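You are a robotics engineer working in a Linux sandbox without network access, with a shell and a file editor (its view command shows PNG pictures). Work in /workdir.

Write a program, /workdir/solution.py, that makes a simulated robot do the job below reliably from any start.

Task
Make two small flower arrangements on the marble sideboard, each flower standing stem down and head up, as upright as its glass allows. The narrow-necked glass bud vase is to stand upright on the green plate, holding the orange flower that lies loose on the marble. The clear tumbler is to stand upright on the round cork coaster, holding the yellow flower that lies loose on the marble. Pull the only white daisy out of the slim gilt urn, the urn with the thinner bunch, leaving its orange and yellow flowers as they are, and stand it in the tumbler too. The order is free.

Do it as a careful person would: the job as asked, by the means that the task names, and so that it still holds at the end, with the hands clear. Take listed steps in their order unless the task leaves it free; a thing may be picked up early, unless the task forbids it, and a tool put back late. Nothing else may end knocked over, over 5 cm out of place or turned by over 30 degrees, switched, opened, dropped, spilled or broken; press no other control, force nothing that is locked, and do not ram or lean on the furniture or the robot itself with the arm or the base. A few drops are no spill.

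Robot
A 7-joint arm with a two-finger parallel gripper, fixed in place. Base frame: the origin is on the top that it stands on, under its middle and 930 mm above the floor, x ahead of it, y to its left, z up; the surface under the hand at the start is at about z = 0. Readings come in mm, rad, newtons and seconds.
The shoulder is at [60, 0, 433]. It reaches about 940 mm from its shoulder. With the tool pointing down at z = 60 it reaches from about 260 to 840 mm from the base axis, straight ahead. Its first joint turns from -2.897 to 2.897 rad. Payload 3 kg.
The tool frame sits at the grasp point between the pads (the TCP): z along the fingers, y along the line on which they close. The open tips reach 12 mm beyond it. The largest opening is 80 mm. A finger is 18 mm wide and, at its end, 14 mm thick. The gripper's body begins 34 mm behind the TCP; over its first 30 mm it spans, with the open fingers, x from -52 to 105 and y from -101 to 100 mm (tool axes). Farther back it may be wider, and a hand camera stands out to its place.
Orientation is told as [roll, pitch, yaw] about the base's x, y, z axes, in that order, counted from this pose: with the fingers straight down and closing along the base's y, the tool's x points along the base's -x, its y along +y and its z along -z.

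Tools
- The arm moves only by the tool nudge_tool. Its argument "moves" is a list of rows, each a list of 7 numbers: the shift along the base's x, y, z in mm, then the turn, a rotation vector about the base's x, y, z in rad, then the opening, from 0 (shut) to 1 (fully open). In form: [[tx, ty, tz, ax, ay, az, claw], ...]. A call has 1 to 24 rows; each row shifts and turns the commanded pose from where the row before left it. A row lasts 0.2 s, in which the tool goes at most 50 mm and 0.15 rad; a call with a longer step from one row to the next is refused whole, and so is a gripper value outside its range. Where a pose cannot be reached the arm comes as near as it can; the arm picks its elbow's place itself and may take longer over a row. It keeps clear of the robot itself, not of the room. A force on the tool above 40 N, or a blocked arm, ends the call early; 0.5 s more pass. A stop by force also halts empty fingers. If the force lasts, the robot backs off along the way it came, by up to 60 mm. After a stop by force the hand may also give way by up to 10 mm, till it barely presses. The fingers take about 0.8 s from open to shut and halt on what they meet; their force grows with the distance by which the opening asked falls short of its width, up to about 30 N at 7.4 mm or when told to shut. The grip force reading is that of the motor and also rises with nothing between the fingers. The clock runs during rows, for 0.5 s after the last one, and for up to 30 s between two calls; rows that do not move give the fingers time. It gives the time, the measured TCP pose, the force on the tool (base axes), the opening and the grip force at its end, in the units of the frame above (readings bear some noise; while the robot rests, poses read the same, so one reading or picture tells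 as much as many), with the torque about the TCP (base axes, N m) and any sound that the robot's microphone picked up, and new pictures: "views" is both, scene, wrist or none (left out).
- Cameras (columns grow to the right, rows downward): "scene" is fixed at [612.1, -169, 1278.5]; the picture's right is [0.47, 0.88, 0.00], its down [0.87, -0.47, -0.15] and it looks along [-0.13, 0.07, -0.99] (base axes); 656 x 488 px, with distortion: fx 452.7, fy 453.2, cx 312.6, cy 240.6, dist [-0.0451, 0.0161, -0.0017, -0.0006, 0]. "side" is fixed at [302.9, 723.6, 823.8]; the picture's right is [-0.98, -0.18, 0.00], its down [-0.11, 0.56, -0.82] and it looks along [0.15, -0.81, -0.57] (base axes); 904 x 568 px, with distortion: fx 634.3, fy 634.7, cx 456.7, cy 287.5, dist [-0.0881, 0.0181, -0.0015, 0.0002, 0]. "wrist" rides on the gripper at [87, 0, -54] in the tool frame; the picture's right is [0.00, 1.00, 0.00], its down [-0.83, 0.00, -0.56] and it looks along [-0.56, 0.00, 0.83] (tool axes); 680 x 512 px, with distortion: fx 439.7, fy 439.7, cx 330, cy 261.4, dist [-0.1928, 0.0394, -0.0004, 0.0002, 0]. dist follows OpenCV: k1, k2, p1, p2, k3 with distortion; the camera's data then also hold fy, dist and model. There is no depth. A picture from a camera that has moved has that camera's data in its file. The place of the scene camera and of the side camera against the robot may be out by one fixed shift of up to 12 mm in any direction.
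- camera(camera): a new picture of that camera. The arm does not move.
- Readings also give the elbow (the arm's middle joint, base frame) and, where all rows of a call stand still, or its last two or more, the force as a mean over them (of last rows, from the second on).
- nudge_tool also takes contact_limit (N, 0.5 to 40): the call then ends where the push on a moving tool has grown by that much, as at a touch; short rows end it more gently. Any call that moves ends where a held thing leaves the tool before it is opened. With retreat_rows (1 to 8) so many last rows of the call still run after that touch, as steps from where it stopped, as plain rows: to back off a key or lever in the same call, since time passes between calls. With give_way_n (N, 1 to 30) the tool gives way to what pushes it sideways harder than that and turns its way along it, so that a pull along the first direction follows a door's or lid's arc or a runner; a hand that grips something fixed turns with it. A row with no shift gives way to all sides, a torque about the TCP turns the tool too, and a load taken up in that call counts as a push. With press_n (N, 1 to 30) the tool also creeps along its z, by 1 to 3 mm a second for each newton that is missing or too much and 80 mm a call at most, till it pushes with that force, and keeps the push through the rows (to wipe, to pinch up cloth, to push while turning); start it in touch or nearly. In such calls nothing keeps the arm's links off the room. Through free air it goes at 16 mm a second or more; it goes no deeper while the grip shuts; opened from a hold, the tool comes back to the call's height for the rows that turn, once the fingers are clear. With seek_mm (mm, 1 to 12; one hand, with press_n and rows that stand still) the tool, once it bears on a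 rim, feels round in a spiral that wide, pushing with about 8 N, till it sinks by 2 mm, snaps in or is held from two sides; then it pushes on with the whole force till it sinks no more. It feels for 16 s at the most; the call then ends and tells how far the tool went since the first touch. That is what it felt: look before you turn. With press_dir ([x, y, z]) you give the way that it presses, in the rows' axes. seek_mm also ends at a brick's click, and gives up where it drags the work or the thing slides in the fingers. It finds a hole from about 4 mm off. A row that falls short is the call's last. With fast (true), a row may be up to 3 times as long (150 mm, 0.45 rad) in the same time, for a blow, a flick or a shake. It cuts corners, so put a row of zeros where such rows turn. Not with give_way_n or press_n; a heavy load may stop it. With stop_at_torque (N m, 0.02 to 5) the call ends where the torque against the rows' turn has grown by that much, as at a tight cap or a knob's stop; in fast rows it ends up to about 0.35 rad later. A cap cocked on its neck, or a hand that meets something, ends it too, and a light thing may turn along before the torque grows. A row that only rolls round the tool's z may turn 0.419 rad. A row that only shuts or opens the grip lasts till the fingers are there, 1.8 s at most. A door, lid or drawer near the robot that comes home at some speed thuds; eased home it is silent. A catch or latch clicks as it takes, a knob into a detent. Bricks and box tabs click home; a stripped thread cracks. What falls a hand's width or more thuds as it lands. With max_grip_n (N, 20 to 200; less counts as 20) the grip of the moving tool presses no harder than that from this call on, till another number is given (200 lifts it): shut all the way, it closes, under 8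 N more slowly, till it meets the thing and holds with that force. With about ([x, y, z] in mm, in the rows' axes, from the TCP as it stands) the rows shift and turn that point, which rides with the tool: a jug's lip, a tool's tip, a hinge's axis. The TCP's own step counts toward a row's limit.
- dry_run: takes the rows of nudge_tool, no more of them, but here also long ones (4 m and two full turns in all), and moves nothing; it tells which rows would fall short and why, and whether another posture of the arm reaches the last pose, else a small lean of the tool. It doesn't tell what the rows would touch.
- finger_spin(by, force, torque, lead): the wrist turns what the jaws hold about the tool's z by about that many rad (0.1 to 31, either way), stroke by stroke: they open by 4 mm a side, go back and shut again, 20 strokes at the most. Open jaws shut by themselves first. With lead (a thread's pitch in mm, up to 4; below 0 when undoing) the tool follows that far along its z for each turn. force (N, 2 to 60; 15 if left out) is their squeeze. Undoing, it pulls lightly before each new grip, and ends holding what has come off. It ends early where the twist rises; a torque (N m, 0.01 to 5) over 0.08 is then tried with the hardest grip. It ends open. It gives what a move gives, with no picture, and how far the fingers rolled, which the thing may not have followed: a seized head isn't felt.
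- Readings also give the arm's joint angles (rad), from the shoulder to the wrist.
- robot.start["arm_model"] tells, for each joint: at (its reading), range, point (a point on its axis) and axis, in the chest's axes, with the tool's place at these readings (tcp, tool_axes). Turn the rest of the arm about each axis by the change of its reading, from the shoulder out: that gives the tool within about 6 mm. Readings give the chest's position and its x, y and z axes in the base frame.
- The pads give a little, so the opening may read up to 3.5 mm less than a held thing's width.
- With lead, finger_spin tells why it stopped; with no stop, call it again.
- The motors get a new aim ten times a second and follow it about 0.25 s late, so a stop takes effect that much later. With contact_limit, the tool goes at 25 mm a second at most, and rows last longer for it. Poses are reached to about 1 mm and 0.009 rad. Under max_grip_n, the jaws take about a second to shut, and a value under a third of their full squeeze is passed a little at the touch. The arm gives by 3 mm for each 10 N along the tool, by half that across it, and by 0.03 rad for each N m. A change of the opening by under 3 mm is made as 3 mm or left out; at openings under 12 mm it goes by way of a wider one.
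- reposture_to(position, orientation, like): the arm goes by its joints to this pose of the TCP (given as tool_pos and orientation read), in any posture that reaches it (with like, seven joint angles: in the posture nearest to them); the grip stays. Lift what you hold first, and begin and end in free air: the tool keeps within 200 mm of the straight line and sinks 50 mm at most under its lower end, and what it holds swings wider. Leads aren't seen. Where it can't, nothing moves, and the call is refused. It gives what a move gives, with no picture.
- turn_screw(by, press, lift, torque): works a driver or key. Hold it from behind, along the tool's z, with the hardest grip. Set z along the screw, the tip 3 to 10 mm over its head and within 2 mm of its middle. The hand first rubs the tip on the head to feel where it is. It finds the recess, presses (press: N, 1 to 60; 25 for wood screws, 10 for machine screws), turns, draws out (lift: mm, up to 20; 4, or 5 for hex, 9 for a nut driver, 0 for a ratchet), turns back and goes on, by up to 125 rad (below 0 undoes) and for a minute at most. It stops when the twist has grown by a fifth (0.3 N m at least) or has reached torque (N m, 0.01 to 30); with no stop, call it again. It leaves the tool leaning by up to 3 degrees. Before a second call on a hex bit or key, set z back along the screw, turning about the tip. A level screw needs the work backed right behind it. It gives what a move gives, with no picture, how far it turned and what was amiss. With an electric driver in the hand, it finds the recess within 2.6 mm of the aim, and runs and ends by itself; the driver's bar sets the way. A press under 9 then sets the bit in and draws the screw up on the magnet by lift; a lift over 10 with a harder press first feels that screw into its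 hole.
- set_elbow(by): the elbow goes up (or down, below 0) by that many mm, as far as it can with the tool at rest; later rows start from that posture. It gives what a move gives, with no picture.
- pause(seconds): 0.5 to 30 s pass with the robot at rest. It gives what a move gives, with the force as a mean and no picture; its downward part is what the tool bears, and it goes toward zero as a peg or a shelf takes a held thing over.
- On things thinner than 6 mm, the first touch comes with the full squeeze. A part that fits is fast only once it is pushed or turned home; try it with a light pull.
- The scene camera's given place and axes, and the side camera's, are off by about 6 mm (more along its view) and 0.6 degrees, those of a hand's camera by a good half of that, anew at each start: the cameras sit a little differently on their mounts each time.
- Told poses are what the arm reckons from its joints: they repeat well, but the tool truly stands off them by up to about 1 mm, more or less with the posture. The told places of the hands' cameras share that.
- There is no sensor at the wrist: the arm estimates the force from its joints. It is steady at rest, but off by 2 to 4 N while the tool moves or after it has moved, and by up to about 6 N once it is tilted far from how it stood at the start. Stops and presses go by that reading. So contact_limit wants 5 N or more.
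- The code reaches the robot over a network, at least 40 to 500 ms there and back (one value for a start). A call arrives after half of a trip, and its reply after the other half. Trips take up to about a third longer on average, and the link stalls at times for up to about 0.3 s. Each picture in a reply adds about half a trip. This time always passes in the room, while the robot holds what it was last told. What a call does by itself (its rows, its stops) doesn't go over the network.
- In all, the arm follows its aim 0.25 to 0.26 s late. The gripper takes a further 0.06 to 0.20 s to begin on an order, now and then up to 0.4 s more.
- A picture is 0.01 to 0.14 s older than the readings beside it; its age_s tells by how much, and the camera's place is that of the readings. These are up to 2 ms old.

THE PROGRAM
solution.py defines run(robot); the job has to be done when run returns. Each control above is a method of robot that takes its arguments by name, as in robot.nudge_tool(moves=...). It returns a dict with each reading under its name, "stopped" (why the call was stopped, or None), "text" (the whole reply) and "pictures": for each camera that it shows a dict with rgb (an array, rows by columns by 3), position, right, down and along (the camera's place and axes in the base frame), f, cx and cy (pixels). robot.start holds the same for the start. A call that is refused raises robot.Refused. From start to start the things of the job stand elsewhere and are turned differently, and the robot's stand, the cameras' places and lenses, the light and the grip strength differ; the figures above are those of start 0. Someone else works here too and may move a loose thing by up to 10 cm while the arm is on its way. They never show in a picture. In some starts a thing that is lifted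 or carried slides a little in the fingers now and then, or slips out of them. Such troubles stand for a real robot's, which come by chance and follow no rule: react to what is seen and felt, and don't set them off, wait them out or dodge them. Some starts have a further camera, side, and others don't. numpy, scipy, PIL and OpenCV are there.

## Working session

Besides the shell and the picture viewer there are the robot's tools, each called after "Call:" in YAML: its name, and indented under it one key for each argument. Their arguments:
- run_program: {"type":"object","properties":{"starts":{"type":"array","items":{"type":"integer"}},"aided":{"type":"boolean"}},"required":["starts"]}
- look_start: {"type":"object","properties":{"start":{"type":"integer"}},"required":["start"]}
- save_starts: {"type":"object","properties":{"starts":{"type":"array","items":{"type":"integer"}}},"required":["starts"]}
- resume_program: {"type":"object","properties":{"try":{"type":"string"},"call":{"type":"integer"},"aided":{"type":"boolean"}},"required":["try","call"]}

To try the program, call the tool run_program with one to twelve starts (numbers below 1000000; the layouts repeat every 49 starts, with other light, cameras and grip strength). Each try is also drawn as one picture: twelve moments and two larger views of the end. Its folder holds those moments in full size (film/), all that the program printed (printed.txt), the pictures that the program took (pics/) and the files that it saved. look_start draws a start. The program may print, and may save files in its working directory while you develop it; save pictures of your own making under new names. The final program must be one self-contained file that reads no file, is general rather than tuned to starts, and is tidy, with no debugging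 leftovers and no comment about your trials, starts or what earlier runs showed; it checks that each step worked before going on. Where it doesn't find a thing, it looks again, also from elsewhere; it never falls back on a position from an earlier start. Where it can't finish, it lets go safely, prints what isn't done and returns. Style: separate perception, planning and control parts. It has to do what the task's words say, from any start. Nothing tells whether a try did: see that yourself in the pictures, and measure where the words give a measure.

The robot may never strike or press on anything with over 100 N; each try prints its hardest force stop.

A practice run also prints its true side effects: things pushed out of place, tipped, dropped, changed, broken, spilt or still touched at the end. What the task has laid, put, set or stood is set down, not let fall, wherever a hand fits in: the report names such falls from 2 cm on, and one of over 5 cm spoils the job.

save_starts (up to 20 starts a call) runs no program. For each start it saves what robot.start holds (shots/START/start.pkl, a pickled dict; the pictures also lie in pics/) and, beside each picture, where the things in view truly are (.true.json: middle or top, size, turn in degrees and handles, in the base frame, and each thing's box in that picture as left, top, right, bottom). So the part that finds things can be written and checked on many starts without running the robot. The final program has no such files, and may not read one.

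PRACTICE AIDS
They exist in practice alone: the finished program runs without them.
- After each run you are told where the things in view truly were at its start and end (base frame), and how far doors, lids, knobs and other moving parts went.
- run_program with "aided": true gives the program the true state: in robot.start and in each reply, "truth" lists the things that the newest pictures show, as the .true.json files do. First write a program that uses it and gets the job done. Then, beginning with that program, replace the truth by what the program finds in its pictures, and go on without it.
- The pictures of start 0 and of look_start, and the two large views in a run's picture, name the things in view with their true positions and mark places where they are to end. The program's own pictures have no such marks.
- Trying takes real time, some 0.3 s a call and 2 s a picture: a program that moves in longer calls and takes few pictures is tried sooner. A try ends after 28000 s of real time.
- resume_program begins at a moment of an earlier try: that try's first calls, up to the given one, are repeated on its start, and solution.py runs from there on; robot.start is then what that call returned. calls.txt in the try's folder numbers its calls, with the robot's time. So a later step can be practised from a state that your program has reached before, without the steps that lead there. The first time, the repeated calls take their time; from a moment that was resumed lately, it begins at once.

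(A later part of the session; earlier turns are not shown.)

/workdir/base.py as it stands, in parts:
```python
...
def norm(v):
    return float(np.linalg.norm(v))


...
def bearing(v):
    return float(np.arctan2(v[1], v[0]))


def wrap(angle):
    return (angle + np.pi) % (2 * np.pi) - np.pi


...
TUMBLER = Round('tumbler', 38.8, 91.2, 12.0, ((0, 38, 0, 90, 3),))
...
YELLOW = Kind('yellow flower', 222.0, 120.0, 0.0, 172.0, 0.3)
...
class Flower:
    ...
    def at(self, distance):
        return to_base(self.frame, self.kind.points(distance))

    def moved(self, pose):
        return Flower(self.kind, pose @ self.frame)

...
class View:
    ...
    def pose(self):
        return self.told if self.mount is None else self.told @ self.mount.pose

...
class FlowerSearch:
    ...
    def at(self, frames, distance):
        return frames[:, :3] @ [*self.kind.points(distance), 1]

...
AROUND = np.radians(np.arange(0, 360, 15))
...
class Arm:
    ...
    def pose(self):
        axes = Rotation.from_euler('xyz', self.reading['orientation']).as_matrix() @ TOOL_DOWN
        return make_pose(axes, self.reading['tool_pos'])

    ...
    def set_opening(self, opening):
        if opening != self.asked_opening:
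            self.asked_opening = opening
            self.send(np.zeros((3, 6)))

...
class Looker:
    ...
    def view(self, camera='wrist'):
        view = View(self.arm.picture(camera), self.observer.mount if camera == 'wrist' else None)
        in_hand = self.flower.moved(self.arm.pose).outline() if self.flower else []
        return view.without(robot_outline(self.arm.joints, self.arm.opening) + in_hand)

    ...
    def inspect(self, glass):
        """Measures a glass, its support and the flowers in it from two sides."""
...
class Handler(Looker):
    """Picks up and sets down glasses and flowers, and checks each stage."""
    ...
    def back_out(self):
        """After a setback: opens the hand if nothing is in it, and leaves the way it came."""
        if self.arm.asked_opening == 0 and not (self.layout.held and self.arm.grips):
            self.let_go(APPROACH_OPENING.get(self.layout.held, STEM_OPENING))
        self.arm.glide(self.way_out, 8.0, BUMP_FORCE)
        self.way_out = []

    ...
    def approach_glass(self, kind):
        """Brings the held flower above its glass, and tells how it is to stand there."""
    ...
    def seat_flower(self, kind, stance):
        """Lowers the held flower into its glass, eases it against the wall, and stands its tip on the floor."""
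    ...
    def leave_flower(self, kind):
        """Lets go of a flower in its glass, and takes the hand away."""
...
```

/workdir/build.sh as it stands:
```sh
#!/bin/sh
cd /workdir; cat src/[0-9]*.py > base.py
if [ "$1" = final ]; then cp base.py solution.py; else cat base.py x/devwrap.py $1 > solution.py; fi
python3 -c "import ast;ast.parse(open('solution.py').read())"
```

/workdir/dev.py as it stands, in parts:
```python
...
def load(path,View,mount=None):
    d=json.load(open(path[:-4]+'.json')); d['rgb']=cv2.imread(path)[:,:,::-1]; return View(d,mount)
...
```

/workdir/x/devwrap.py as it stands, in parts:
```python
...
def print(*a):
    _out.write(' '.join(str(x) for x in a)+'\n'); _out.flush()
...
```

```bash
cd /workdir && P=runs/070_start1014/pics; python3 mont.py m.png 3 0.6 $P/183_wrist.png $P/185_wrist.png $P/187_wrist.png $P/189_wrist.png $P/191_wrist.png $P/215_wrist.png; sed -n 140,219p src/20_camera.py
```

```text
        return cv2.convexHull(self.project(points).astype(np.int32))

    def without(self, bodies):
        """The same view, with the pixels hidden on which some convex bodies (sets of points) appear."""
        view = copy.copy(self)
        view.open = self.open.copy()
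        for points in bodies:
            ahead = points[to_local(self.pose, points)[:, 2] > 15]
            if len(ahead) > len(points) / 2:
                cv2.fillConvexPoly(view.open, self.hull(ahead), 0.0)
        return view

    @staticmethod
    def read(image, pixels):
        return ndimage.map_coordinates(image, pixels.reshape(-1, 2).T[::-1], order=1).reshape(pixels.shape[:-1])

    def sample(self, image, points):
        """A map's values at points, and how far each point is in open sight."""
        pixels = self.project(points)
        return self.read(image, pixels), self.read(self.open, pixels)

    @cached_property
    def hsv(self):
        return cv2.split(cv2.cvtColor(blurred(self.rgb, 0.7), cv2.COLOR_RGB2HSV))

    @cached_property
    def light(self):
        return self.rgb.mean(axis=2)

    @cached_property
    def marble(self):
        _, saturation, value = self.hsv
        return ramp(saturation, 0.16, 0.09) * ramp(value, 0.3, 0.5)

    @cached_property
    def glaze(self):
        hue, saturation, value = self.hsv
        return within(hue, 100, 140, 20) * ramp(saturation, 0.05, 0.36) * ramp(value, 0.12, 0.25)

    @cached_property
    def cork(self):
        hue, saturation, value = self.hsv
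        tinted = ramp(saturation, 0.05, 0.36) * ramp(saturation, 0.72, 0.6)
        return within(hue, 22, 42, 10) * tinted * ramp(value, 0.25, 0.45)

    @cached_property
    def petal(self):
        hue, saturation, value = self.hsv
        return within(hue, 15, 47, 4) * ramp(saturation, 0.62, 0.78) * ramp(value, 0.1, 0.25)

    @cached_property
    def discs(self):
        """The middles of daisies, yellow spots amid white: column, row and radius in pixels."""
        hue, saturation, value = self.hsv
        yellow = (hue > 30) & (hue < 60) & (saturation > 0.66) & (value > 0.15)
        _, _, stats, middles = cv2.connectedComponentsWithStats(yellow.astype(np.uint8))
        white, found = ramp(saturation, 0.3, 0.2) * ramp(value, 0.15, 0.3), []
        for (_, _, width, height, area), middle in zip(stats[1:], middles[1:]):
            radius = max(width, height) / 2
            if area > 12 and area > 1.2 * radius ** 2:
                around = np.sort(self.read(white, middle + circle_points(np.zeros(3), 1.45 * radius + 1.5, 16)[:, :2]))
                if around[2:].mean() > 0.85:
                    found.append((*middle, radius))
        return np.array(found).reshape(-1, 3)

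    def dark_lines(self, width):
        """How much darker than their surroundings the lines up to so many pixels wide are, as a share."""
        size = 2 * int(width / 2 + 2) + 1
        light, disc = blurred(self.light, 0.6), cv2.getStructuringElement(cv2.MORPH_ELLIPSE, (size, size))
        return 1 - light / cv2.morphologyEx(light, cv2.MORPH_CLOSE, disc)

    def stems(self, scale):
        """Stems seen at so many mm per pixel: from near they are green, from afar just thin and dark."""
        hue, saturation, value = self.hsv
        green = within(hue, 62, 104, 8) * ramp(saturation, 0.25, 0.45) * ramp(value, 0.6, 0.42)
        warm = ramp(hue, 58, 48) * ramp(saturation, 0.25, 0.4)
        thin = ramp(self.dark_lines(3 * STEM_RADIUS / scale), 0.15, 0.6) * (1 - warm)
        return np.maximum(green, thin).astype(np.float32)
```

View /workdir/m.png

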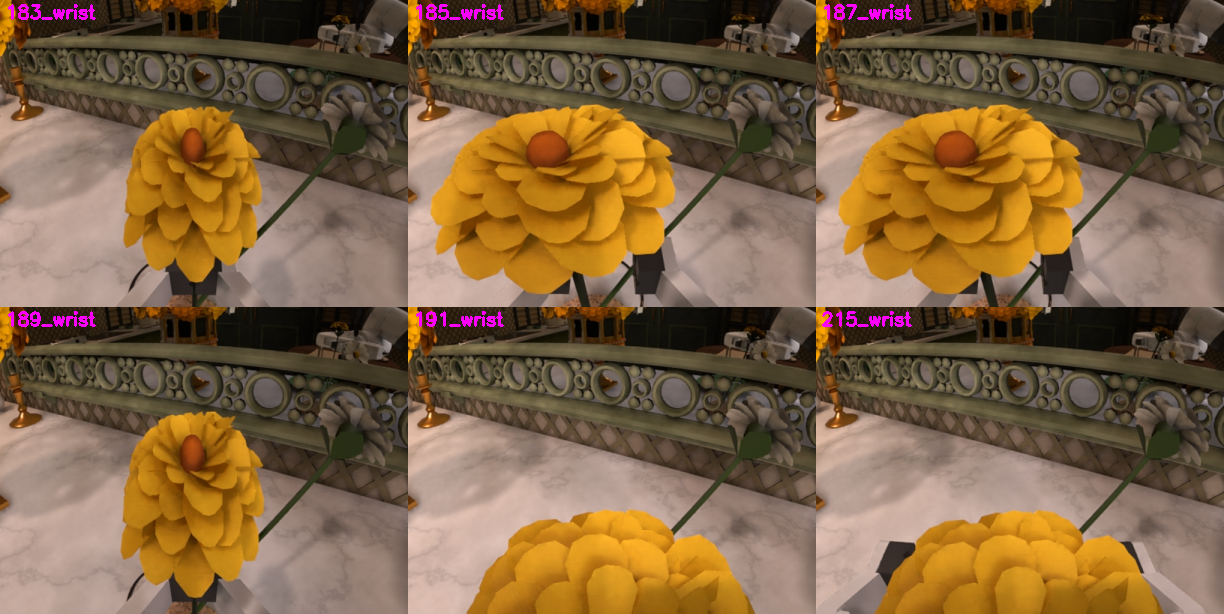

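```bash
cd /workdir && grep -n "def shunning" -A12 src/34_search.py; grep -n "def shows_flower" -A14 src/28_observer.py; grep -n "def disturb" -A10 src/28_observer.py; cat sumr.sh; cat lg.py; python3 - <<'E'
import pickle
l=pickle.load(open('runs/067_start180/log.pkl','rb')) if __import__('os').path.exists('runs/067_start180/log.pkl') else None
print(l[-3]['things'])
E
cat > x/loose.py <<'E'


class _Stop(Exception): pass
_stances=stances; _OFF=[0.0]; _S=[]
def stances(layout,held):
    global AROUND
    keep=AROUND
    if held.kind is YELLOW: AROUND=keep+np.radians(_OFF[0])
    try: return _stances(layout,held)
    finally: AROUND=keep
_ins=Handler.insert_flower
_todo=[0,0,5,5,10,10]
def _tr(p):
    th=[t for t in _log[-1]['things'] if 'marigold' in t['name'] and 'centre' in t]
    t=min(th,key=lambda t:norm(t['centre']-p)) if th else None
    return t
def insert_flower(self,kind):
    if kind is not YELLOW: return _ins(self,kind)
    arm=self.arm
    while _todo:
        _OFF[0]=_todo.pop(0)
        stance=self.approach_glass(kind); self.seat_flower(kind,stance)
        f=self.flower.moved(arm.pose); n0=len(_log)-1; a=_tr(f.at(114.5)); g=[t for t in _log[-1]['things'] if t['name']=='tumbler']
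        arm.set_opening(26.0); self.view(); b=_tr(f.at(114.5)); arm.robot.pause(seconds=3); self.view(); c=_tr(f.at(114.5))
        d=lambda t:(np.array(t['centre'],float)-a['centre'])@arm.pose[:3,:3]
        print('   LOOSE',n0,'az',round(np.degrees(bearing(stance.out))),'hand',round(np.degrees(wrap(bearing(arm.pose[:3,2])-bearing(stance.out)))),'turn',g and g[0].get('turn'),'tilt',a.get('tilt'),b.get('tilt'),c.get('tilt'),d(b),d(c))
        arm.set_opening(0.0)
        if not arm.grips or not _todo: break
        self.back_out()
    self.leave_flower(kind); self.inspect(TUMBLER); print('   FINAL',_tr(f.at(114.5)))
    raise _Stop()
Handler.insert_flower=insert_flower
E
./build.sh x/loose.py
```

```text
114:def shunning(manoeuvres, failed):
115-    """Makes those manoeuvres dearer that begin near some poses from which a try has failed."""
116-    for manoeuvre in manoeuvres:
117-        for pose in failed:
118-            change = np.linalg.inv(pose) @ manoeuvre.legs[0].pose
119-            manoeuvre.cost += 2 * max(1 - norm(rotvec(change[:3, :3])) / 0.7, 0) * (norm(change[:3, 3]) < 45)
120-    return manoeuvres
121-
122-
123-def best_with_sequel(options, sequel_of, fair_cost=1.0):
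124-    """Of some ranked manoeuvres, the one that costs least together with what has to follow it, at that cost."""
125-    best, least = None, np.inf
126-    for option in options:
154:    def shows_flower(self, flower, view):
155-        """Whether a picture from close by shows a flower where it is believed to be."""
156-        search = FlowerSearch([view], self.layout, flower.kind, self.layout.holder_of(flower), flower.head)
157-        stem, head = search.matches(flower.frame[None], 4.0)[:2, 0]
158-        return head > 0.25 and (stem > 0.2 or flower.kind is DAISY)
159-
160-    def search_flowers(self, views):
161-        flowers = self.layout.flowers
162-        for kind, holder in ((DAISY, SLIM_URN), (DAISY, TUMBLER), (YELLOW, TUMBLER), (ORANGE, VASE), (DAISY, None)):
163-            if kind in self.missing and (holder is None or self.layout.knows(holder)):
164-                if flower := self.match_flower(kind, views, holder, FROM_AFAR, flowers.values()):
165-                    flowers[kind] = flower
166-        wanted, lying = [kind for kind in (ORANGE, YELLOW) if kind in self.missing], []
167-        for kind in wanted:
168-            if flower := self.match_flower(kind, views, None, FROM_AFAR, [*flowers.values(), *lying]):
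38:    def disturb(self, glass):
39-        """Takes note that a glass may be nudged, so that earlier sights no longer tell its exact place."""
40-        for thing in (glass, SUPPORT[glass]):
41-            self.sightings.pop(thing, None)
42-
43-    def past_urns(self, views, up_to=np.inf):
44-        """Some views without the parts of the urns that are up to so far from the camera."""
45-        outlines = urn_outlines(self.layout)
46-        return [view.without(body for body in outlines if norm(body.mean(axis=0) - view.eye) < up_to) for view in views]
47-
48-    def note(self, thing, view, circle):
#!/bin/sh
# summary of one run number
python3 t16.py "runs/$1_*" | awk '{print $1,$5,"D"$7$8,"Y"$11$12,"O",$15}' | tr '\n' ';'; echo
grep -H "Setback\|Not done\|Trace" runs/$1_*/dev.txt | sed 's/runs.//; s/.dev.txt//' | cut -c1-150 | uniq -c
grep -H CHANGED runs/$1_*/dev.txt | python3 -c "
import sys,re,numpy as np
for l in sys.stdin:
    n=[float(x) for x in re.findall(r'-?\d+\.?\d*',l.split('CHANGED')[1])]
    a,b=np.array(n[:3]),np.array(n[3:6]); d=np.hypot(*(a-b)[:2])
    if d>7: print(l[5:17],l.split('CHANGED')[1].strip(),round(d),'reach',round(np.hypot(b[0]-60,b[1])))
"
import pickle,glob,json,numpy as np,cv2,os
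def read(run):
    """log entries of a run with their picture files"""
    log=pickle.load(open(f'{run}/log.pkl','rb'))
    files=[f for f in sorted(glob.glob(f'{run}/pics/*.png'),key=lambda f:int(os.path.basename(f).split('_')[0])) if not os.path.basename(f).startswith('000')]
    assert len(files)>=len(log),(run,len(files),len(log))
    for e,f in zip(log,files):
        e['file']=f; assert e['camera'] in f
    return log
def pick(run,*labels):
    L=read(run); return [e for l in labels for e in L if e['label']==l]
if __name__=='__main__':
    import sys
    from mont import mont
    out,cols,scale=sys.argv[1],int(sys.argv[2]),float(sys.argv[3]); runs=[a for a in sys.argv[4:] if a.startswith('runs/')]; labels=[a for a in sys.argv[4:] if not a.startswith('runs/')]
    es=[e for r in runs for e in pick(r,*labels)]
    mont([e['file'] for e in es],cols,out,scale,[e['file'].split('/')[1][4:]+' '+e['label'] for e in es])
[{'name': 'spare silk marigold', 'centre': [654.0, 57.0, 133.0], 'size': [47.0, 45.0, 230.0], 'yaw': 28.0, 'tilt': 2, 'foot_top_z': [17.0, 249.0]}, {'name': 'bud vase', 'top': [655.0, 60.0, 18.0], 'size': [47.0, 47.0], 'yaw': -12.0}, {'name': 'bud vase', 'centre': [655.0, 60.0, 81.0], 'size': [69.0, 69.0, 150.0], 'yaw': -12.0, 'tilt': 0, 'foot_top_z': [6.0, 156.0]}, {'name': 'side plate', 'top': [654.0, 60.0, 6.0], 'size': [117.0, 117.0], 'yaw': 29.0}, {'name': 'tumbler', 'centre': [616.0, -184.0, 52.0], 'size': [80.0, 78.0, 92.0], 'yaw': -58.0, 'tilt': 0, 'foot_top_z': [6.0, 98.0]}, {'name': 'coaster', 'top': [617.0, -186.0, 6.0], 'size': [80.0, 80.0], 'yaw': -47.0}, {'name': 'silk daisy', 'centre': [576.0, -249.0, 104.0], 'size': [51.0, 45.0, 269.0], 'yaw': -76.0, 'tilt': 39, 'foot_top_z': [-22.0, 230.0]}, {'name': 'tumbler', 'top': [616.0, -184.0, 18.0],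 'size': [49.0, 49.0], 'yaw': -58.0}, {'name': 'spare silk marigold', 'centre': [597.0, -153.0, 132.0], 'size': [47.0, 45.0, 230.0], 'yaw': 21.0, 'tilt': 3, 'foot_top_z': [16.0, 248.0]}, {'name': 'silk daisy', 'centre': [912.0, -145.0, 253.0], 'size': [122.0, 59.0, 138.0], 'yaw': -180.0, 'tilt': 1, 'foot_top_z': [183.0, 323.0]}, {'name': 'silk daisy', 'centre': [957.0, -48.0, 251.0], 'size': [70.0, 124.0, 135.0], 'yaw': 180.0, 'tilt': 1, 'foot_top_z': [182.0, 320.0]}]
```

```bash
cd /workdir && sed -i "s/g\[0\].get('turn')/g[0].get('yaw')/" x/loose.py && ./build.sh x/loose.py
```

```text
(no output)
```

Call:
run_program:
  starts: [1014,1020,192,193,194,195,196,197,198,199]
  aided: true

```text
start 1014: the program ran to its end; ended at 477 s after 262 calls; force stops 0; side effects: spare flower leans, it doesn't stand upright; picture: runs/071_start1014/film.png
truly, at the start (base frame, mm): spare silk marigold middle [380.0, -16.0, 13.0], turned 180.0 degrees; bud vase top [397.0, -235.0, 12.0], turned -133.0 degrees; bud vase middle [397.0, -235.0, 75.0], turned -133.0 degrees; side plate top [602.0, 36.0, 6.0], turned -19.0 degrees; tumbler middle [841.0, -115.0, 46.0], turned -54.0 degrees; coaster top [581.0, -180.0, 6.0], turned -152.0 degrees; silk daisy middle [138.0, -235.0, 319.0], turned -180.0 degrees; tumbler top [841.0, -115.0, 12.0], turned -54.0 degrees; spare silk marigold middle [260.0, -16.0, 13.0], turned 180.0 degrees; silk marigold middle [223.0, -192.0, 289.0], turned -180.0 degrees; silk marigold middle [243.0, -226.0, 288.0], turned 180.0 degrees; silk marigold middle [150.0, -178.0, 278.0], turned 180.0 degrees; silk marigold middle [250.0, -216.0, 251.0], turned 180.0 degrees; silk marigold middle [253.0, -293.0, 282.0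], turned -180.0 degrees; silk marigold middle [176.0, -180.0, 251.0], turned 180.0 degrees; silk marigold middle [253.0, -261.0, 251.0], turned -180.0 degrees
truly, at the end (base frame, mm): spare silk marigold middle [380.0, -16.0, 13.0], turned 180.0 degrees; bud vase top [602.0, 33.0, 18.0], turned 180.0 degrees; bud vase middle [602.0, 33.0, 81.0], turned 180.0 degrees; side plate top [602.0, 36.0, 6.0], turned -19.0 degrees; tumbler middle [581.0, -177.0, 52.0], turned -81.0 degrees; coaster top [581.0, -180.0, 6.0], turned -152.0 degrees; silk daisy middle [527.0, -234.0, 104.0], turned -92.0 degrees; tumbler top [581.0, -177.0, 18.0], turned -81.0 degrees; spare silk marigold middle [551.0, -139.0, 114.0], turned 24.0 degrees; silk marigold middle [908.0, -109.0, 275.0], turned -180.0 degrees; silk marigold middle [919.0, -88.0, 251.0], turned -180.0 degrees; silk marigold middle [938.0, -109.0, 307.0], turned -180.0 degrees; silk daisy middle [912.0, -145.0, 253.0], turned -180.0 degrees; silk marigold middle [922.0, -187.0, 292.0], turned 180.0 degrees; silk marigold middle [944.0, -71.0, 282.0], turned 180.0 degrees; silk daisy middle [957.0, -48.0, 251.0], turned 180.0 degrees
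truly, parts that move: silver drawer slides from 0 (shut) to 400 (open) mm: 0 at the start, 0 to 0 on the way, 0 at the end; drawer key turns from 0 (shut) to 90 (open) degrees: -0 at the start, -0 to -0 on the way, -0 at the end; silver drawer ring turns from 0 (shut) to 120 (open) degrees: 0 at the start, 0 to 0 on the way, 0 at the end

start 1020: the program ran to its end; ended at 729 s after 349 calls; force stops 0; side effects: spare flower leans, it doesn't stand upright; picture: runs/071_start1020/film.png
truly, at the start (base frame, mm): spare silk marigold middle [380.0, -16.0, 13.0], turned 180.0 degrees; bud vase top [486.0, -43.0, 12.0], turned -151.0 degrees; bud vase middle [486.0, -43.0, 75.0], turned -151.0 degrees; side plate top [756.0, 33.0, 6.0], turned -1.0 degrees; tumbler middle [855.0, -130.0, 46.0], turned 20.0 degrees; coaster top [588.0, -235.0, 6.0], turned 77.0 degrees; silk daisy middle [138.0, -235.0, 319.0], turned -180.0 degrees; tumbler top [855.0, -130.0, 12.0], turned 20.0 degrees; spare silk marigold middle [260.0, -16.0, 13.0], turned 180.0 degrees; silk marigold middle [231.0, -332.0, 285.0], turned 180.0 degrees; silk marigold middle [253.0, -293.0, 282.0], turned -180.0 degrees; silk marigold middle [243.0, -226.0, 288.0], turned 180.0 degrees; silk marigold middle [177.0, -357.0, 288.0], turned 180.0 degrees; silk marigold middle [223.0, -192.0, 289.0], turned -180.0 degrees; silk marigold middle [118.0, -334.0, 283.0], turned -180.0 degrees; silk marigold middle [249.0, -319.0, 254.0], turned -180.0 degrees
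truly, at the end (base frame, mm): spare silk marigold middle [380.0, -16.0, 13.0], turned 180.0 degrees; bud vase top [755.0, 33.0, 18.0], turned 159.0 degrees; bud vase middle [755.0, 33.0, 81.0], turned 159.0 degrees; side plate top [756.0, 33.0, 6.0], turned -1.0 degrees; tumbler middle [591.0, -235.0, 52.0], turned -69.0 degrees; coaster top [589.0, -234.0, 6.0], turned 77.0 degrees; silk daisy middle [526.0, -278.0, 103.0], turned -98.0 degrees; tumbler top [591.0, -235.0, 18.0], turned -69.0 degrees; spare silk marigold middle [598.0, -186.0, 114.0], turned -78.0 degrees; silk marigold middle [922.0, -187.0, 292.0], turned 180.0 degrees; silk marigold middle [908.0, -109.0, 275.0], turned -180.0 degrees; silk daisy middle [912.0, -145.0, 253.0], turned -180.0 degrees; silk marigold middle [915.0, -216.0, 254.0], turned 180.0 degrees; silk daisy middle [940.0, -227.0, 287.0], turned 180.0 degrees; silk marigold middle [938.0, -109.0, 307.0], turned -180.0 degrees; silk marigold middle [956.0, -193.0, 315.0], turned 180.0 degrees
truly, parts that move: drawer key turns from 0 (shut) to 90 (open) degrees: -0 at the start, -0 to -0 on the way, -0 at the end; silver drawer slides from 0 (shut) to 400 (open) mm: 0 at the start, 0 to 0 on the way, 0 at the end; silver drawer ring turns from 0 (shut) to 120 (open) degrees: 0 at the start, 0 to 0 on the way, 0 at the end; silver drawer ring turns from 0 (shut) to 120 (open) degrees: 0 at the start, 0 to 0 on the way, 0 at the end; silver drawer ring turns from 0 (shut) to 120 (open) degrees: 0 at the start, 0 to 0 on the way, 0 at the end

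start 192: the program ran to its end; ended at 502 s after 270 calls; force stops 0; side effects: none; picture: runs/071_start192/film.png
truly, at the start (base frame, mm): spare silk marigold middle [480.0, -16.0, 13.0], turned 180.0 degrees; bud vase top [497.0, -192.0, 12.0], turned 118.0 degrees; bud vase middle [497.0, -192.0, 75.0], turned 118.0 degrees; side plate top [833.0, 71.0, 6.0], turned -93.0 degrees; tumbler middle [895.0, -219.0, 46.0], turned -48.0 degrees; coaster top [664.0, -183.0, 6.0], turned 90.0 degrees; silk daisy middle [238.0, -235.0, 319.0], turned -180.0 degrees; tumbler top [895.0, -219.0, 12.0], turned -48.0 degrees; spare silk marigold middle [360.0, -16.0, 13.0], turned 180.0 degrees
truly, at the end (base frame, mm): spare silk marigold middle [480.0, -16.0, 13.0], turned 180.0 degrees; bud vase top [834.0, 72.0, 18.0], turned 167.0 degrees; bud vase middle [834.0, 72.0, 81.0], turned 167.0 degrees; side plate top [833.0, 71.0, 6.0], turned -93.0 degrees; tumbler middle [666.0, -176.0, 52.0], turned -90.0 degrees; coaster top [665.0, -183.0, 6.0], turned 90.0 degrees; silk daisy middle [591.0, -160.0, 103.0], turned -143.0 degrees; tumbler top [666.0, -176.0, 18.0], turned -90.0 degrees; spare silk marigold middle [666.0, -128.0, 118.0], turned -36.0 degrees; silk marigold middle [343.0, -226.0, 288.0], turned 180.0 degrees; silk marigold middle [323.0, -192.0, 289.0], turned -180.0 degrees; silk marigold middle [350.0, -216.0, 251.0], turned 180.0 degrees; silk marigold middle [353.0, -261.0, 251.0], turned -180.0 degrees; silk marigold middle [353.0, -293.0, 282.0], turned -180.0 degrees; silk marigold middle [276.0, -180.0, 251.0], turned 180.0 degrees; silk marigold middle [250.0, -178.0, 278.0], turned 180.0 degrees
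truly, parts that move: crystal drop turns from -50 (shut) to 50 (open) degrees: 0 at the start, 0 to 0 on the way, 0 at the end

start 193: the program ran to its end; ended at 379 s after 204 calls; force stops 0; side effects: none; picture: runs/071_start193/film.png
truly, at the start (base frame, mm): spare silk marigold middle [328.0, -351.0, 13.0], turned 135.0 degrees; bud vase top [188.0, -519.0, 12.0], turned 40.0 degrees; bud vase middle [188.0, -519.0, 75.0], turned 40.0 degrees; side plate top [519.0, -450.0, 6.0], turned -48.0 degrees; tumbler middle [510.0, -726.0, 46.0], turned 178.0 degrees; coaster top [354.0, -612.0, 6.0], turned -129.0 degrees; silk daisy middle [3.0, -335.0, 319.0], turned 135.0 degrees; tumbler top [510.0, -726.0, 12.0], turned 178.0 degrees; spare silk marigold middle [243.0, -266.0, 13.0], turned 135.0 degrees
truly, at the end (base frame, mm): spare silk marigold middle [328.0, -351.0, 13.0], turned 135.0 degrees; bud vase top [518.0, -451.0, 18.0], turned 40.0 degrees; bud vase middle [518.0, -451.0, 81.0], turned 40.0 degrees; side plate top [519.0, -450.0, 6.0], turned -48.0 degrees; tumbler middle [353.0, -619.0, 52.0], turned 154.0 degrees; coaster top [354.0, -613.0, 6.0], turned -129.0 degrees; silk daisy middle [276.0, -621.0, 103.0], turned -132.0 degrees; tumbler top [353.0, -619.0, 18.0], turned 154.0 degrees; spare silk marigold middle [345.0, -570.0, 121.0], turned -61.0 degrees; silk marigold middle [43.0, -456.0, 282.0], turned 135.0 degrees; silk marigold middle [83.0, -402.0, 288.0], turned 135.0 degrees; silk marigold middle [65.0, -434.0, 251.0], turned 135.0 degrees; silk marigold middle [21.0, -472.0, 254.0], turned 135.0 degrees; silk marigold middle [-1.0, -469.0, 285.0], turned 135.0 degrees; silk marigold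 middle [95.0, -401.0, 251.0], turned 135.0 degrees; silk marigold middle [-22.0, -474.0, 250.0], turned 135.0 degrees
truly, parts that move: crystal drop turns from -50 (shut) to 50 (open) degrees: 0 at the start, 0 to 0 on the way, 0 at the end; drawer key turns from 0 (shut) to 90 (open) degrees: -0 at the start, -0 to -0 on the way, -0 at the end; silver drawer ring turns from 0 (shut) to 120 (open) degrees: 0 at the start, 0 to 0 on the way, 0 at the end

start 194: the program ran to its end; ended at 924 s after 433 calls; force stops 0; side effects: spare flower on the floor; spare flower was dropped, not set down; picture: runs/071_start194/film.png
truly, at the start (base frame, mm): spare silk marigold middle [350.0, 328.0, 13.0], turned -135.0 degrees; bud vase top [492.0, 205.0, 12.0], turned -118.0 degrees; bud vase middle [492.0, 205.0, 75.0], turned -118.0 degrees; side plate top [605.0, 635.0, 6.0], turned 152.0 degrees; tumbler middle [781.0, 482.0, 46.0], turned -111.0 degrees; coaster top [509.0, 352.0, 6.0], turned 146.0 degrees; silk daisy middle [335.0, 3.0, 319.0], turned -135.0 degrees; tumbler top [781.0, 482.0, 12.0], turned -111.0 degrees; spare silk marigold middle [266.0, 243.0, 13.0], turned -135.0 degrees; silk marigold middle [402.0, 83.0, 288.0], turned -135.0 degrees; silk marigold middle [364.0, 93.0, 289.0], turned -135.0 degrees; silk marigold middle [456.0, 43.0, 282.0], turned -135.0 degrees; silk marigold middle [469.0, -1.0, 285.0], turned -135.0 degrees; silk marigold middle [449.0, -56.0, 288.0], turned -135.0 degrees; silk marigold middle [303.0, -26.0, 287.0], turned -135.0 degrees; silk marigold middle [390.0, -82.0, 283.0], turned -135.0 degrees
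truly, at the end (base frame, mm): spare silk marigold middle [609.0, 635.0, 133.0], turned 96.0 degrees; bud vase top [606.0, 636.0, 18.0], turned 162.0 degrees; bud vase middle [606.0, 636.0, 81.0], turned 162.0 degrees; side plate top [605.0, 635.0, 6.0], turned 152.0 degrees; tumbler middle [504.0, 357.0, 52.0], turned -135.0 degrees; coaster top [509.0, 353.0, 6.0], turned 146.0 degrees; silk daisy middle [581.0, 357.0, 104.0], turned 50.0 degrees; tumbler top [504.0, 357.0, 18.0], turned -135.0 degrees; spare silk marigold middle [331.0, 883.0, -912.0], turned 159.0 degrees; silk marigold middle [364.0, 93.0, 289.0], turned -135.0 degrees; silk marigold middle [303.0, 51.0, 278.0], turned -135.0 degrees; silk marigold middle [402.0, 83.0, 288.0], turned -135.0 degrees; silk marigold middle [303.0, -26.0, 287.0], turned -135.0 degrees; silk marigold middle [322.0, 69.0, 251.0], turned -135.0 degrees; silk marigold middle [456.0, 43.0, 282.0], turned -135.0 degrees
truly, parts that move: crystal drop turns from -50 (shut) to 50 (open) degrees: 0 at the start, 0 to 0 on the way, 0 at the end; silver drawer slides from 0 (shut) to 400 (open) mm: 0 at the start, 0 to 0 on the way, 0 at the end; silver drawer ring turns from 0 (shut) to 120 (open) degrees: 0 at the start, 0 to 0 on the way, 0 at the end; drawer key turns from 0 (shut) to 90 (open) degrees: -0 at the start, -0 to -0 on the way, -0 at the end

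start 195: the program ran to its end; ended at 724 s after 369 calls; force stops 0; side effects: spare flower was dropped, not set down; picture: runs/071_start195/film.png
truly, at the start (base frame, mm): spare silk marigold middle [350.0, 328.0, 13.0], turned -135.0 degrees; bud vase top [458.0, 180.0, 12.0], turned -74.0 degrees; bud vase middle [458.0, 180.0, 75.0], turned -74.0 degrees; side plate top [569.0, 637.0, 6.0], turned 66.0 degrees; tumbler middle [752.0, 516.0, 46.0], turned -5.0 degrees; coaster top [615.0, 362.0, 6.0], turned -69.0 degrees; silk daisy middle [335.0, 3.0, 319.0], turned -135.0 degrees; tumbler top [752.0, 516.0, 12.0], turned -5.0 degrees; spare silk marigold middle [266.0, 243.0, 13.0], turned -135.0 degrees; silk marigold middle [402.0, 83.0, 288.0], turned -135.0 degrees; silk marigold middle [456.0, 43.0, 282.0], turned -135.0 degrees; silk marigold middle [469.0, -1.0, 285.0], turned -135.0 degrees; silk marigold middle [364.0, 93.0, 289.0], turned -135.0 degrees; silk marigold middle [449.0, -56.0, 288.0], turned -135.0 degrees; silk marigold middle [472.0, 21.0, 254.0], turned -135.0 degrees; silk marigold middle [434.0, 65.0, 251.0], turned -135.0 degrees
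truly, at the end (base frame, mm): spare silk marigold middle [569.0, 634.0, 133.0], turned 109.0 degrees; bud vase top [569.0, 637.0, 18.0], turned -24.0 degrees; bud vase middle [569.0, 637.0, 81.0], turned -24.0 degrees; side plate top [569.0, 637.0, 6.0], turned 66.0 degrees; tumbler middle [609.0, 366.0, 52.0], turned -4.0 degrees; coaster top [615.0, 363.0, 6.0], turned -69.0 degrees; silk daisy middle [627.0, 292.0, 103.0], turned -28.0 degrees; tumbler top [609.0, 366.0, 18.0], turned -4.0 degrees; spare silk marigold middle [363.0, -82.0, 336.0], turned -12.0 degrees; silk marigold middle [364.0, 93.0, 289.0], turned -135.0 degrees; silk marigold middle [303.0, 51.0, 278.0], turned -135.0 degrees; silk marigold middle [402.0, 83.0, 288.0], turned -135.0 degrees; silk marigold middle [303.0, -26.0, 287.0], turned -135.0 degrees; silk marigold middle [322.0, 69.0, 251.0], turned -135.0 degrees; silk marigold middle [456.0, 43.0, 282.0], turned -135.0 degrees
truly, parts that move: silver drawer slides from 0 (shut) to 400 (open) mm: 0 at the start, 0 to 0 on the way, 0 at the end; drawer key turns from 0 (shut) to 90 (open) degrees: -0 at the start, -0 to -0 on the way, -0 at the end; silver drawer ring turns from 0 (shut) to 120 (open) degrees: 0 at the start, 0 to 0 on the way, 0 at the end

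start 196: the program ran to its end; ended at 555 s after 288 calls; force stops 0; side effects: none; picture: runs/071_start196/film.png
truly, at the start (base frame, mm): spare silk marigold middle [480.0, 34.0, 13.0], turned 180.0 degrees; bud vase top [465.0, -167.0, 12.0], turned -162.0 degrees; bud vase middle [465.0, -167.0, 75.0], turned -162.0 degrees; side plate top [643.0, 84.0, 6.0], turned -171.0 degrees; tumbler middle [896.0, -172.0, 46.0], turned -65.0 degrees; coaster top [660.0, -156.0, 6.0], turned -75.0 degrees; silk daisy middle [238.0, -185.0, 319.0], turned -180.0 degrees; tumbler top [896.0, -172.0, 12.0], turned -65.0 degrees; spare silk marigold middle [360.0, 34.0, 13.0], turned 180.0 degrees; silk marigold middle [323.0, -142.0, 289.0], turned -180.0 degrees; silk marigold middle [343.0, -176.0, 288.0], turned 180.0 degrees; silk marigold middle [250.0, -128.0, 278.0], turned 180.0 degrees; silk marigold middle [350.0, -166.0, 251.0], turned 180.0 degrees; silk marigold middle [276.0, -130.0, 251.0], turned 180.0 degrees; silk marigold middle [353.0, -243.0, 282.0], turned -180.0 degrees; silk marigold middle [353.0, -211.0, 251.0], turned -180.0 degrees
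truly, at the end (base frame, mm): spare silk marigold middle [480.0, 34.0, 13.0], turned 180.0 degrees; bud vase top [642.0, 83.0, 18.0], turned -161.0 degrees; bud vase middle [642.0, 83.0, 81.0], turned -161.0 degrees; side plate top [643.0, 84.0, 6.0], turned -171.0 degrees; tumbler middle [666.0, -159.0, 52.0], turned -105.0 degrees; coaster top [661.0, -157.0, 6.0], turned -76.0 degrees; silk daisy middle [613.0, -215.0, 103.0], turned -88.0 degrees; tumbler top [666.0, -159.0, 18.0], turned -105.0 degrees; spare silk marigold middle [689.0, -188.0, 132.0], turned 39.0 degrees; silk marigold middle [1008.0, -59.0, 275.0], turned -180.0 degrees; silk marigold middle [1019.0, -38.0, 251.0], turned -180.0 degrees; silk daisy middle [1012.0, -95.0, 253.0], turned -180.0 degrees; silk marigold middle [1044.0, -21.0, 282.0], turned 180.0 degrees; silk marigold middle [1038.0, -59.0, 307.0], turned -180.0 degrees; silk marigold middle [1022.0, -137.0, 292.0], turned 180.0 degrees; silk daisy middle [1057.0, 2.0, 251.0], turned 180.0 degrees
truly, parts that move: silver drawer slides from 0 (shut) to 400 (open) mm: 0 at the start, 0 to 0 on the way, 0 at the end; drawer key turns from 0 (shut) to 90 (open) degrees: -0 at the start, -0 to -0 on the way, -0 at the end; silver drawer ring turns from 0 (shut) to 120 (open) degrees: 0 at the start, 0 to 0 on the way, 0 at the end; candle drawer ring turns from 0 (shut) to 120 (open) degrees: 0 at the start, 0 to 0 on the way, 0 at the end

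start 197: the program ran to its end; ended at 1216 s after 588 calls; force stops 0; side effects: none; picture: runs/071_start197/film.png
truly, at the start (base frame, mm): spare silk marigold middle [480.0, -16.0, 13.0], turned 180.0 degrees; bud vase top [487.0, -188.0, 12.0], turned 88.0 degrees; bud vase middle [487.0, -188.0, 75.0], turned 88.0 degrees; side plate top [712.0, -17.0, 6.0], turned 103.0 degrees; tumbler middle [902.0, -102.0, 46.0], turned -102.0 degrees; coaster top [691.0, -234.0, 6.0], turned 20.0 degrees; silk daisy middle [238.0, -235.0, 319.0], turned -180.0 degrees; tumbler top [902.0, -102.0, 12.0], turned -102.0 degrees; spare silk marigold middle [360.0, -16.0, 13.0], turned 180.0 degrees; silk marigold middle [323.0, -192.0, 289.0], turned -180.0 degrees; silk marigold middle [343.0, -226.0, 288.0], turned 180.0 degrees; silk marigold middle [250.0, -178.0, 278.0], turned 180.0 degrees; silk marigold middle [276.0, -180.0, 251.0], turned 180.0 degrees; silk marigold middle [350.0, -216.0, 251.0], turned 180.0 degrees; silk marigold middle [353.0, -293.0, 282.0], turned -180.0 degrees; silk marigold middle [223.0, -184.0, 252.0], turned 179.0 degrees
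truly, at the end (base frame, mm): spare silk marigold middle [713.0, -16.0, 133.0], turned 8.0 degrees; bud vase top [712.0, -18.0, 18.0], turned 88.0 degrees; bud vase middle [712.0, -19.0, 81.0], turned 88.0 degrees; side plate top [712.0, -17.0, 6.0], turned 103.0 degrees; tumbler middle [691.0, -230.0, 52.0], turned -147.0 degrees; coaster top [691.0, -233.0, 6.0], turned 21.0 degrees; silk daisy middle [405.0, -303.0, 22.0], turned 38.0 degrees; tumbler top [691.0, -230.0, 18.0], turned -147.0 degrees; spare silk marigold middle [515.0, -203.0, 13.0], turned 175.0 degrees; silk marigold middle [323.0, -192.0, 289.0], turned -180.0 degrees; silk marigold middle [250.0, -178.0, 278.0], turned 180.0 degrees; silk marigold middle [343.0, -226.0, 288.0], turned 180.0 degrees; silk marigold middle [195.0, -233.0, 287.0], turned -180.0 degrees; silk marigold middle [276.0, -180.0, 251.0], turned 180.0 degrees; silk marigold middle [353.0, -293.0, 282.0], turned -180.0 degrees
truly, parts that move: silver drawer slides from 0 (shut) to 400 (open) mm: 0 at the start, 0 to 0 on the way, 0 at the end; drawer key turns from 0 (shut) to 90 (open) degrees: -0 at the start, -0 to -0 on the way, -0 at the end; silver drawer ring turns from 0 (shut) to 120 (open) degrees: 0 at the start, 0 to 0 on the way, 0 at the end; candle drawer ring turns from 0 (shut) to 120 (open) degrees: 0 at the start, 0 to 0 on the way, 0 at the end

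start 198: the program ran to its end; ended at 316 s after 182 calls; force stops 0; side effects: none; picture: runs/071_start198/film.png
truly, at the start (base frame, mm): spare silk marigold middle [364.0, -315.0, 13.0], turned 135.0 degrees; bud vase middle [245.0, -445.0, 75.0], turned 155.0 degrees; side plate top [588.0, -462.0, 6.0], turned 44.0 degrees; tumbler middle [509.0, -668.0, 46.0], turned -55.0 degrees; coaster top [366.0, -622.0, 6.0], turned 179.0 degrees; silk daisy middle [38.0, -299.0, 319.0], turned 135.0 degrees; tumbler top [509.0, -668.0, 12.0], turned -55.0 degrees; spare silk marigold middle [279.0, -230.0, 13.0], turned 135.0 degrees; silk marigold middle [128.0, -329.0, 289.0], turned 135.0 degrees; silk marigold middle [118.0, -367.0, 288.0], turned 135.0 degrees; silk marigold middle [87.0, -268.0, 278.0], turned 135.0 degrees; silk marigold middle [104.0, -287.0, 251.0], turned 135.0 degrees; silk marigold middle [78.0, -421.0, 282.0], turned 135.0 degrees; silk marigold middle [130.0, -365.0, 251.0], turned 135.0 degrees; silk marigold middle [63.0, -252.0, 252.0], turned 134.0 degrees; silk marigold middle [101.0, -398.0, 251.0], turned 135.0 degrees
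truly, at the end (base frame, mm): spare silk marigold middle [364.0, -315.0, 13.0], turned 135.0 degrees; bud vase top [586.0, -464.0, 18.0], turned 105.0 degrees; bud vase middle [586.0, -464.0, 81.0], turned 105.0 degrees; side plate top [588.0, -462.0, 6.0], turned 44.0 degrees; tumbler middle [369.0, -615.0, 52.0], turned -52.0 degrees; coaster top [367.0, -622.0, 6.0], turned 179.0 degrees; silk daisy middle [295.0, -593.0, 104.0], turned -145.0 degrees; tumbler top [369.0, -615.0, 18.0], turned -52.0 degrees; spare silk marigold middle [343.0, -650.0, 109.0], turned -24.0 degrees; silk marigold middle [118.0, -367.0, 288.0], turned 135.0 degrees; silk marigold middle [130.0, -365.0, 251.0], turned 135.0 degrees; silk marigold middle [128.0, -329.0, 289.0], turned 135.0 degrees; silk marigold middle [101.0, -398.0, 251.0], turned 135.0 degrees; silk marigold middle [78.0, -421.0, 282.0], turned 135.0 degrees; silk marigold middle [56.0, -437.0, 254.0], turned 135.0 degrees; silk marigold middle [104.0, -287.0, 251.0], turned 135.0 degrees
truly, parts that move: silver drawer slides from 0 (shut) to 400 (open) mm: 0 at the start, 0 to 0 on the way, 0 at the end; drawer key turns from 0 (shut) to 90 (open) degrees: -0 at the start, -0 to -0 on the way, -0 at the end; silver drawer ring turns from 0 (shut) to 120 (open) degrees: 0 at the start, 0 to 0 on the way, 0 at the end

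start 199: the program ran to its end; ended at 436 s after 241 calls; force stops 0; side effects: none; picture: runs/071_start199/film.png
truly, at the start (base frame, mm): spare silk marigold middle [380.0, -16.0, 13.0], turned 180.0 degrees; bud vase top [331.0, -206.0, 12.0], turned 82.0 degrees; bud vase middle [331.0, -206.0, 75.0], turned 82.0 degrees; side plate top [704.0, 35.0, 6.0], turned -15.0 degrees; tumbler middle [846.0, -238.0, 46.0], turned 128.0 degrees; coaster top [474.0, -234.0, 6.0], turned -150.0 degrees; silk daisy middle [138.0, -235.0, 319.0], turned -180.0 degrees; spare silk marigold middle [260.0, -16.0, 13.0], turned 180.0 degrees; silk marigold middle [243.0, -226.0, 288.0], turned 180.0 degrees; silk marigold middle [253.0, -293.0, 282.0], turned -180.0 degrees; silk marigold middle [223.0, -192.0, 289.0], turned -180.0 degrees; silk marigold middle [231.0, -332.0, 285.0], turned 180.0 degrees; silk marigold middle [250.0, -216.0, 251.0], turned 180.0 degrees; silk marigold middle [253.0, -261.0, 251.0], turned -180.0 degrees; silk marigold middle [249.0, -319.0, 254.0], turned -180.0 degrees; silk marigold middle [150.0, -178.0, 278.0], turned 180.0 degrees
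truly, at the end (base frame, mm): spare silk marigold middle [380.0, -16.0, 13.0], turned 180.0 degrees; bud vase top [702.0, 35.0, 18.0], turned 162.0 degrees; bud vase middle [702.0, 35.0, 81.0], turned 162.0 degrees; side plate top [704.0, 35.0, 6.0], turned -15.0 degrees; tumbler middle [475.0, -222.0, 52.0], turned 15.0 degrees; coaster top [475.0, -234.0, 6.0], turned -150.0 degrees; silk daisy middle [525.0, -280.0, 105.0], turned -11.0 degrees; tumbler top [475.0, -222.0, 18.0], turned 15.0 degrees; spare silk marigold middle [473.0, -263.0, 108.0], turned -11.0 degrees; silk marigold middle [922.0, -187.0, 292.0], turned 180.0 degrees; silk marigold middle [908.0, -109.0, 275.0], turned -180.0 degrees; silk daisy middle [912.0, -145.0, 253.0], turned -180.0 degrees; silk marigold middle [915.0, -216.0, 254.0], turned 180.0 degrees; silk marigold middle [938.0, -109.0, 307.0], turned -180.0 degrees; silk daisy middle [940.0, -227.0, 287.0], turned 180.0 degrees; silk marigold middle [919.0, -88.0, 251.0], turned -180.0 degrees
truly, parts that move: silver drawer slides from 0 (shut) to 400 (open) mm: 0 at the start, 0 to 0 on the way, 0 at the end; drawer key turns from 0 (shut) to 90 (open) degrees: -0 at the start, -0 to -0 on the way, -0 at the end; silver drawer ring turns from 0 (shut) to 120 (open) degrees: 0 at the start, 0 to 0 on the way, 0 at the end
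```

```bash
cd /workdir && for d in runs/071_*; do echo == $d; grep "LOOSE\|Setback\|Not done\|STOP" $d/dev.txt | cut -c1-170; done
```

```text
== runs/071_start1014
   LOOSE 45 az -60 hand 0 turn -82.0 tilt 3 5 5 [ 1.  -6.3 -1. ] [ 1.  -6.3 -1. ]
   LOOSE 54 az 135 hand 165 turn -80.0 tilt 3 3 3 [ 2.  -0.   0.1] [ 2.  -0.   0.1]
   LOOSE 63 az 125 hand 180 turn -81.0 tilt 3 3 3 [ 1.9 -0.3  1.5] [ 1.9 -0.3  1.5]
   LOOSE 72 az 125 hand 180 turn -80.0 tilt 4 4 4 [ 0.9 -2.5  1.8] [ 0.9 -2.5  1.8]
   LOOSE 82 az 130 hand -180 turn -81.0 tilt 6 28 28 [-11.4  -1.1  -5.6] [-11.4  -1.1  -5.6]
== runs/071_start1020
   LOOSE 45 az 105 hand -180 turn -65.0 tilt 3 3 3 [1.8 0.3 1.3] [1.8 0.3 1.3]
   LOOSE 55 az 105 hand 180 turn -64.0 tilt 4 3 3 [ 1.8 -0.7  1.5] [ 1.8 -0.7  1.5]
   LOOSE 69 az -70 hand 0 turn -70.0 tilt 3 3 3 [ 1.   0.9 -0.2] [ 1.   0.9 -0.2]
   LOOSE 82 az 95 hand -180 turn -70.0 tilt 7 31 31 [ -8.2  11.2 -15.1] [ -8.2  11.2 -15.1]
Setback: not seen in the tumbler: yellow flower.
   LOOSE 104 az 85 hand -180 turn -70.0 tilt 4 3 3 [ 1.9 -1.1  1. ] [ 1.9 -1.1  1. ]
   LOOSE 114 az 85 hand 180 turn -69.0 tilt 5 4 4 [ 0.8 -0.1  1.1] [ 0.8 -0.1  1.1]
== runs/071_start192
Setback: no way was found to take the white daisy.
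Setback: no way was found to take the white daisy.
Setback: no way was found to take the white daisy.
Setback: the white daisy is not where it was.
   LOOSE 61 az 90 hand -180 turn -90.0 tilt 3 4 4 [ 0.9 -3.   1.1] [ 0.9 -3.   1.1]
   LOOSE 71 az 90 hand -180 turn -90.0 tilt 4 3 3 [0.6 1.  2.2] [0.6 1.  2.2]
   LOOSE 84 az 95 hand -180 turn -90.0 tilt 6 30 30 [ -9.8  -2.  -14. ] [ -9.8  -2.  -14. ]
== runs/071_start193
   LOOSE 43 az 90 hand 180 turn 157.0 tilt 3 3 3 [1.  0.  0.1] [1.  0.  0.1]
   LOOSE 52 az -105 hand 0 turn 154.0 tilt 2 3 3 [ 1.  -0.3  0.9] [ 1.  -0.3  0.9]
   LOOSE 61 az 95 hand 180 turn 154.0 tilt 5 27 27 [-10.1   0.4  -8.3] [-10.1   0.4  -8.3]
== runs/071_start194
   LOOSE 43 az 135 hand -180 turn -135.0 tilt 4 3 3 [0.5 0.7 2.3] [0.5 0.7 2.3]
   LOOSE 52 az 135 hand -180 turn -135.0 tilt 5 4 4 [0.6 1.4 1.6] [0.6 1.4 1.6]
   LOOSE 61 az 140 hand -180 turn -135.0 tilt 5 31 31 [-12.1  -6.2  -8.7] [-12.1  -6.2  -8.7]
Setback: not seen in the tumbler: yellow flower.
Setback: not found: yellow flower.
Setback: not found: yellow flower.
Setback: not found: yellow flower.
Setback: not found: yellow flower.
Not done: the yellow flower does not stand upright in the tumbler.
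== runs/071_start195
   LOOSE 44 az 150 hand -180 turn -4.0 tilt 3 3 3 [ 1.7 -0.5  1.3] [ 1.7 -0.5  1.3]
Setback: the yellow flower has slipped.
Setback: not found: yellow flower.
Setback: not found: yellow flower.
Setback: not found: yellow flower.
Setback: not found: yellow flower.
Not done: the yellow flower does not stand upright in the tumbler.
== runs/071_start196
   LOOSE 44 az 135 hand -180 turn -91.0 tilt 2 3 3 [1.  0.  0.2] [1.  0.  0.2]
   LOOSE 54 az 135 hand -180 turn -91.0 tilt 3 3 3 [1.  0.  0.2] [1.  0.  0.2]
   LOOSE 63 az -55 hand 0 turn -94.0 tilt 3 3 3 [ 1.1 -0.6 -0.8] [ 1.1 -0.6 -0.8]
   LOOSE 72 az 140 hand 180 turn -94.0 tilt 3 3 3 [ 1.  -1.4  0.3] [ 1.  -1.4  0.3]
   LOOSE 81 az -50 hand 0 turn -98.0 tilt 4 8 8 [ 1.  -5.   0.4] [ 1.  -5.   0.4]
   LOOSE 91 az -50 hand 0 turn -105.0 tilt 4 3 3 [ 1.3  0.1 -1.2] [ 1.3  0.1 -1.2]
== runs/071_start197
   LOOSE 45 az 135 hand -180 turn -148.0 tilt 4 4 4 [ 0.9 -3.5  0.9] [ 0.9 -3.5  0.9]
   LOOSE 55 az 135 hand 180 turn -147.0 tilt 4 4 4 [ 0.8 -0.   1.5] [ 0.8 -0.   1.5]
   LOOSE 64 az 125 hand 180 turn -147.0 tilt 7 25 25 [ -7.3   4.  -11.3] [ -7.4   3.1 -10.8]
Setback: not seen in the tumbler: white daisy, yellow flower.
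Setback: not found: yellow flower.
Setback: not found: yellow flower.
Setback: not found: yellow flower.
Setback: the white daisy has moved.
Setback: the white daisy has moved.
Setback: the white daisy has moved.
Setback: the white daisy has moved.
Setback: the white daisy has moved.
Setback: not found: yellow flower.
Setback: not found: yellow flower.
Setback: the white daisy has moved.
Setback: no way was found to take the white daisy.
Setback: no way was found to take the white daisy.
Setback: no way was found to take the white daisy.
Setback: no way was found to take the white daisy.
Not done: the white daisy does not stand upright in the tumbler; the yellow flower does not stand upright in the tumbler.
== runs/071_start198
   LOOSE 45 az 75 hand 180 turn -52.0 tilt 2 3 3 [ 1.4  0.5 -1.7] [ 1.4  0.5 -1.7]
   LOOSE 56 az -120 hand 0 turn -52.0 tilt 6 40 40 [-22.5   6.    3.3] [-22.5   6.    3.3]
== runs/071_start199
   LOOSE 45 az 90 hand 180 turn 18.0 tilt 3 3 3 [1.  1.  0.3] [1.  1.  0.3]
   LOOSE 55 az 90 hand -180 turn 15.0 tilt 2 5 5 [ 1.2  4.  -0.7] [ 1.2  4.  -0.7]
   LOOSE 64 az -100 hand 15 turn 15.0 tilt 5 4 4 [ 1.2 -0.2 -1.9] [ 1.2 -0.2 -1.9]
   LOOSE 73 az -100 hand 15 turn 15.0 tilt 5 39 39 [-23.6  -5.    4.3] [-23.6  -5.    4.3]
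```

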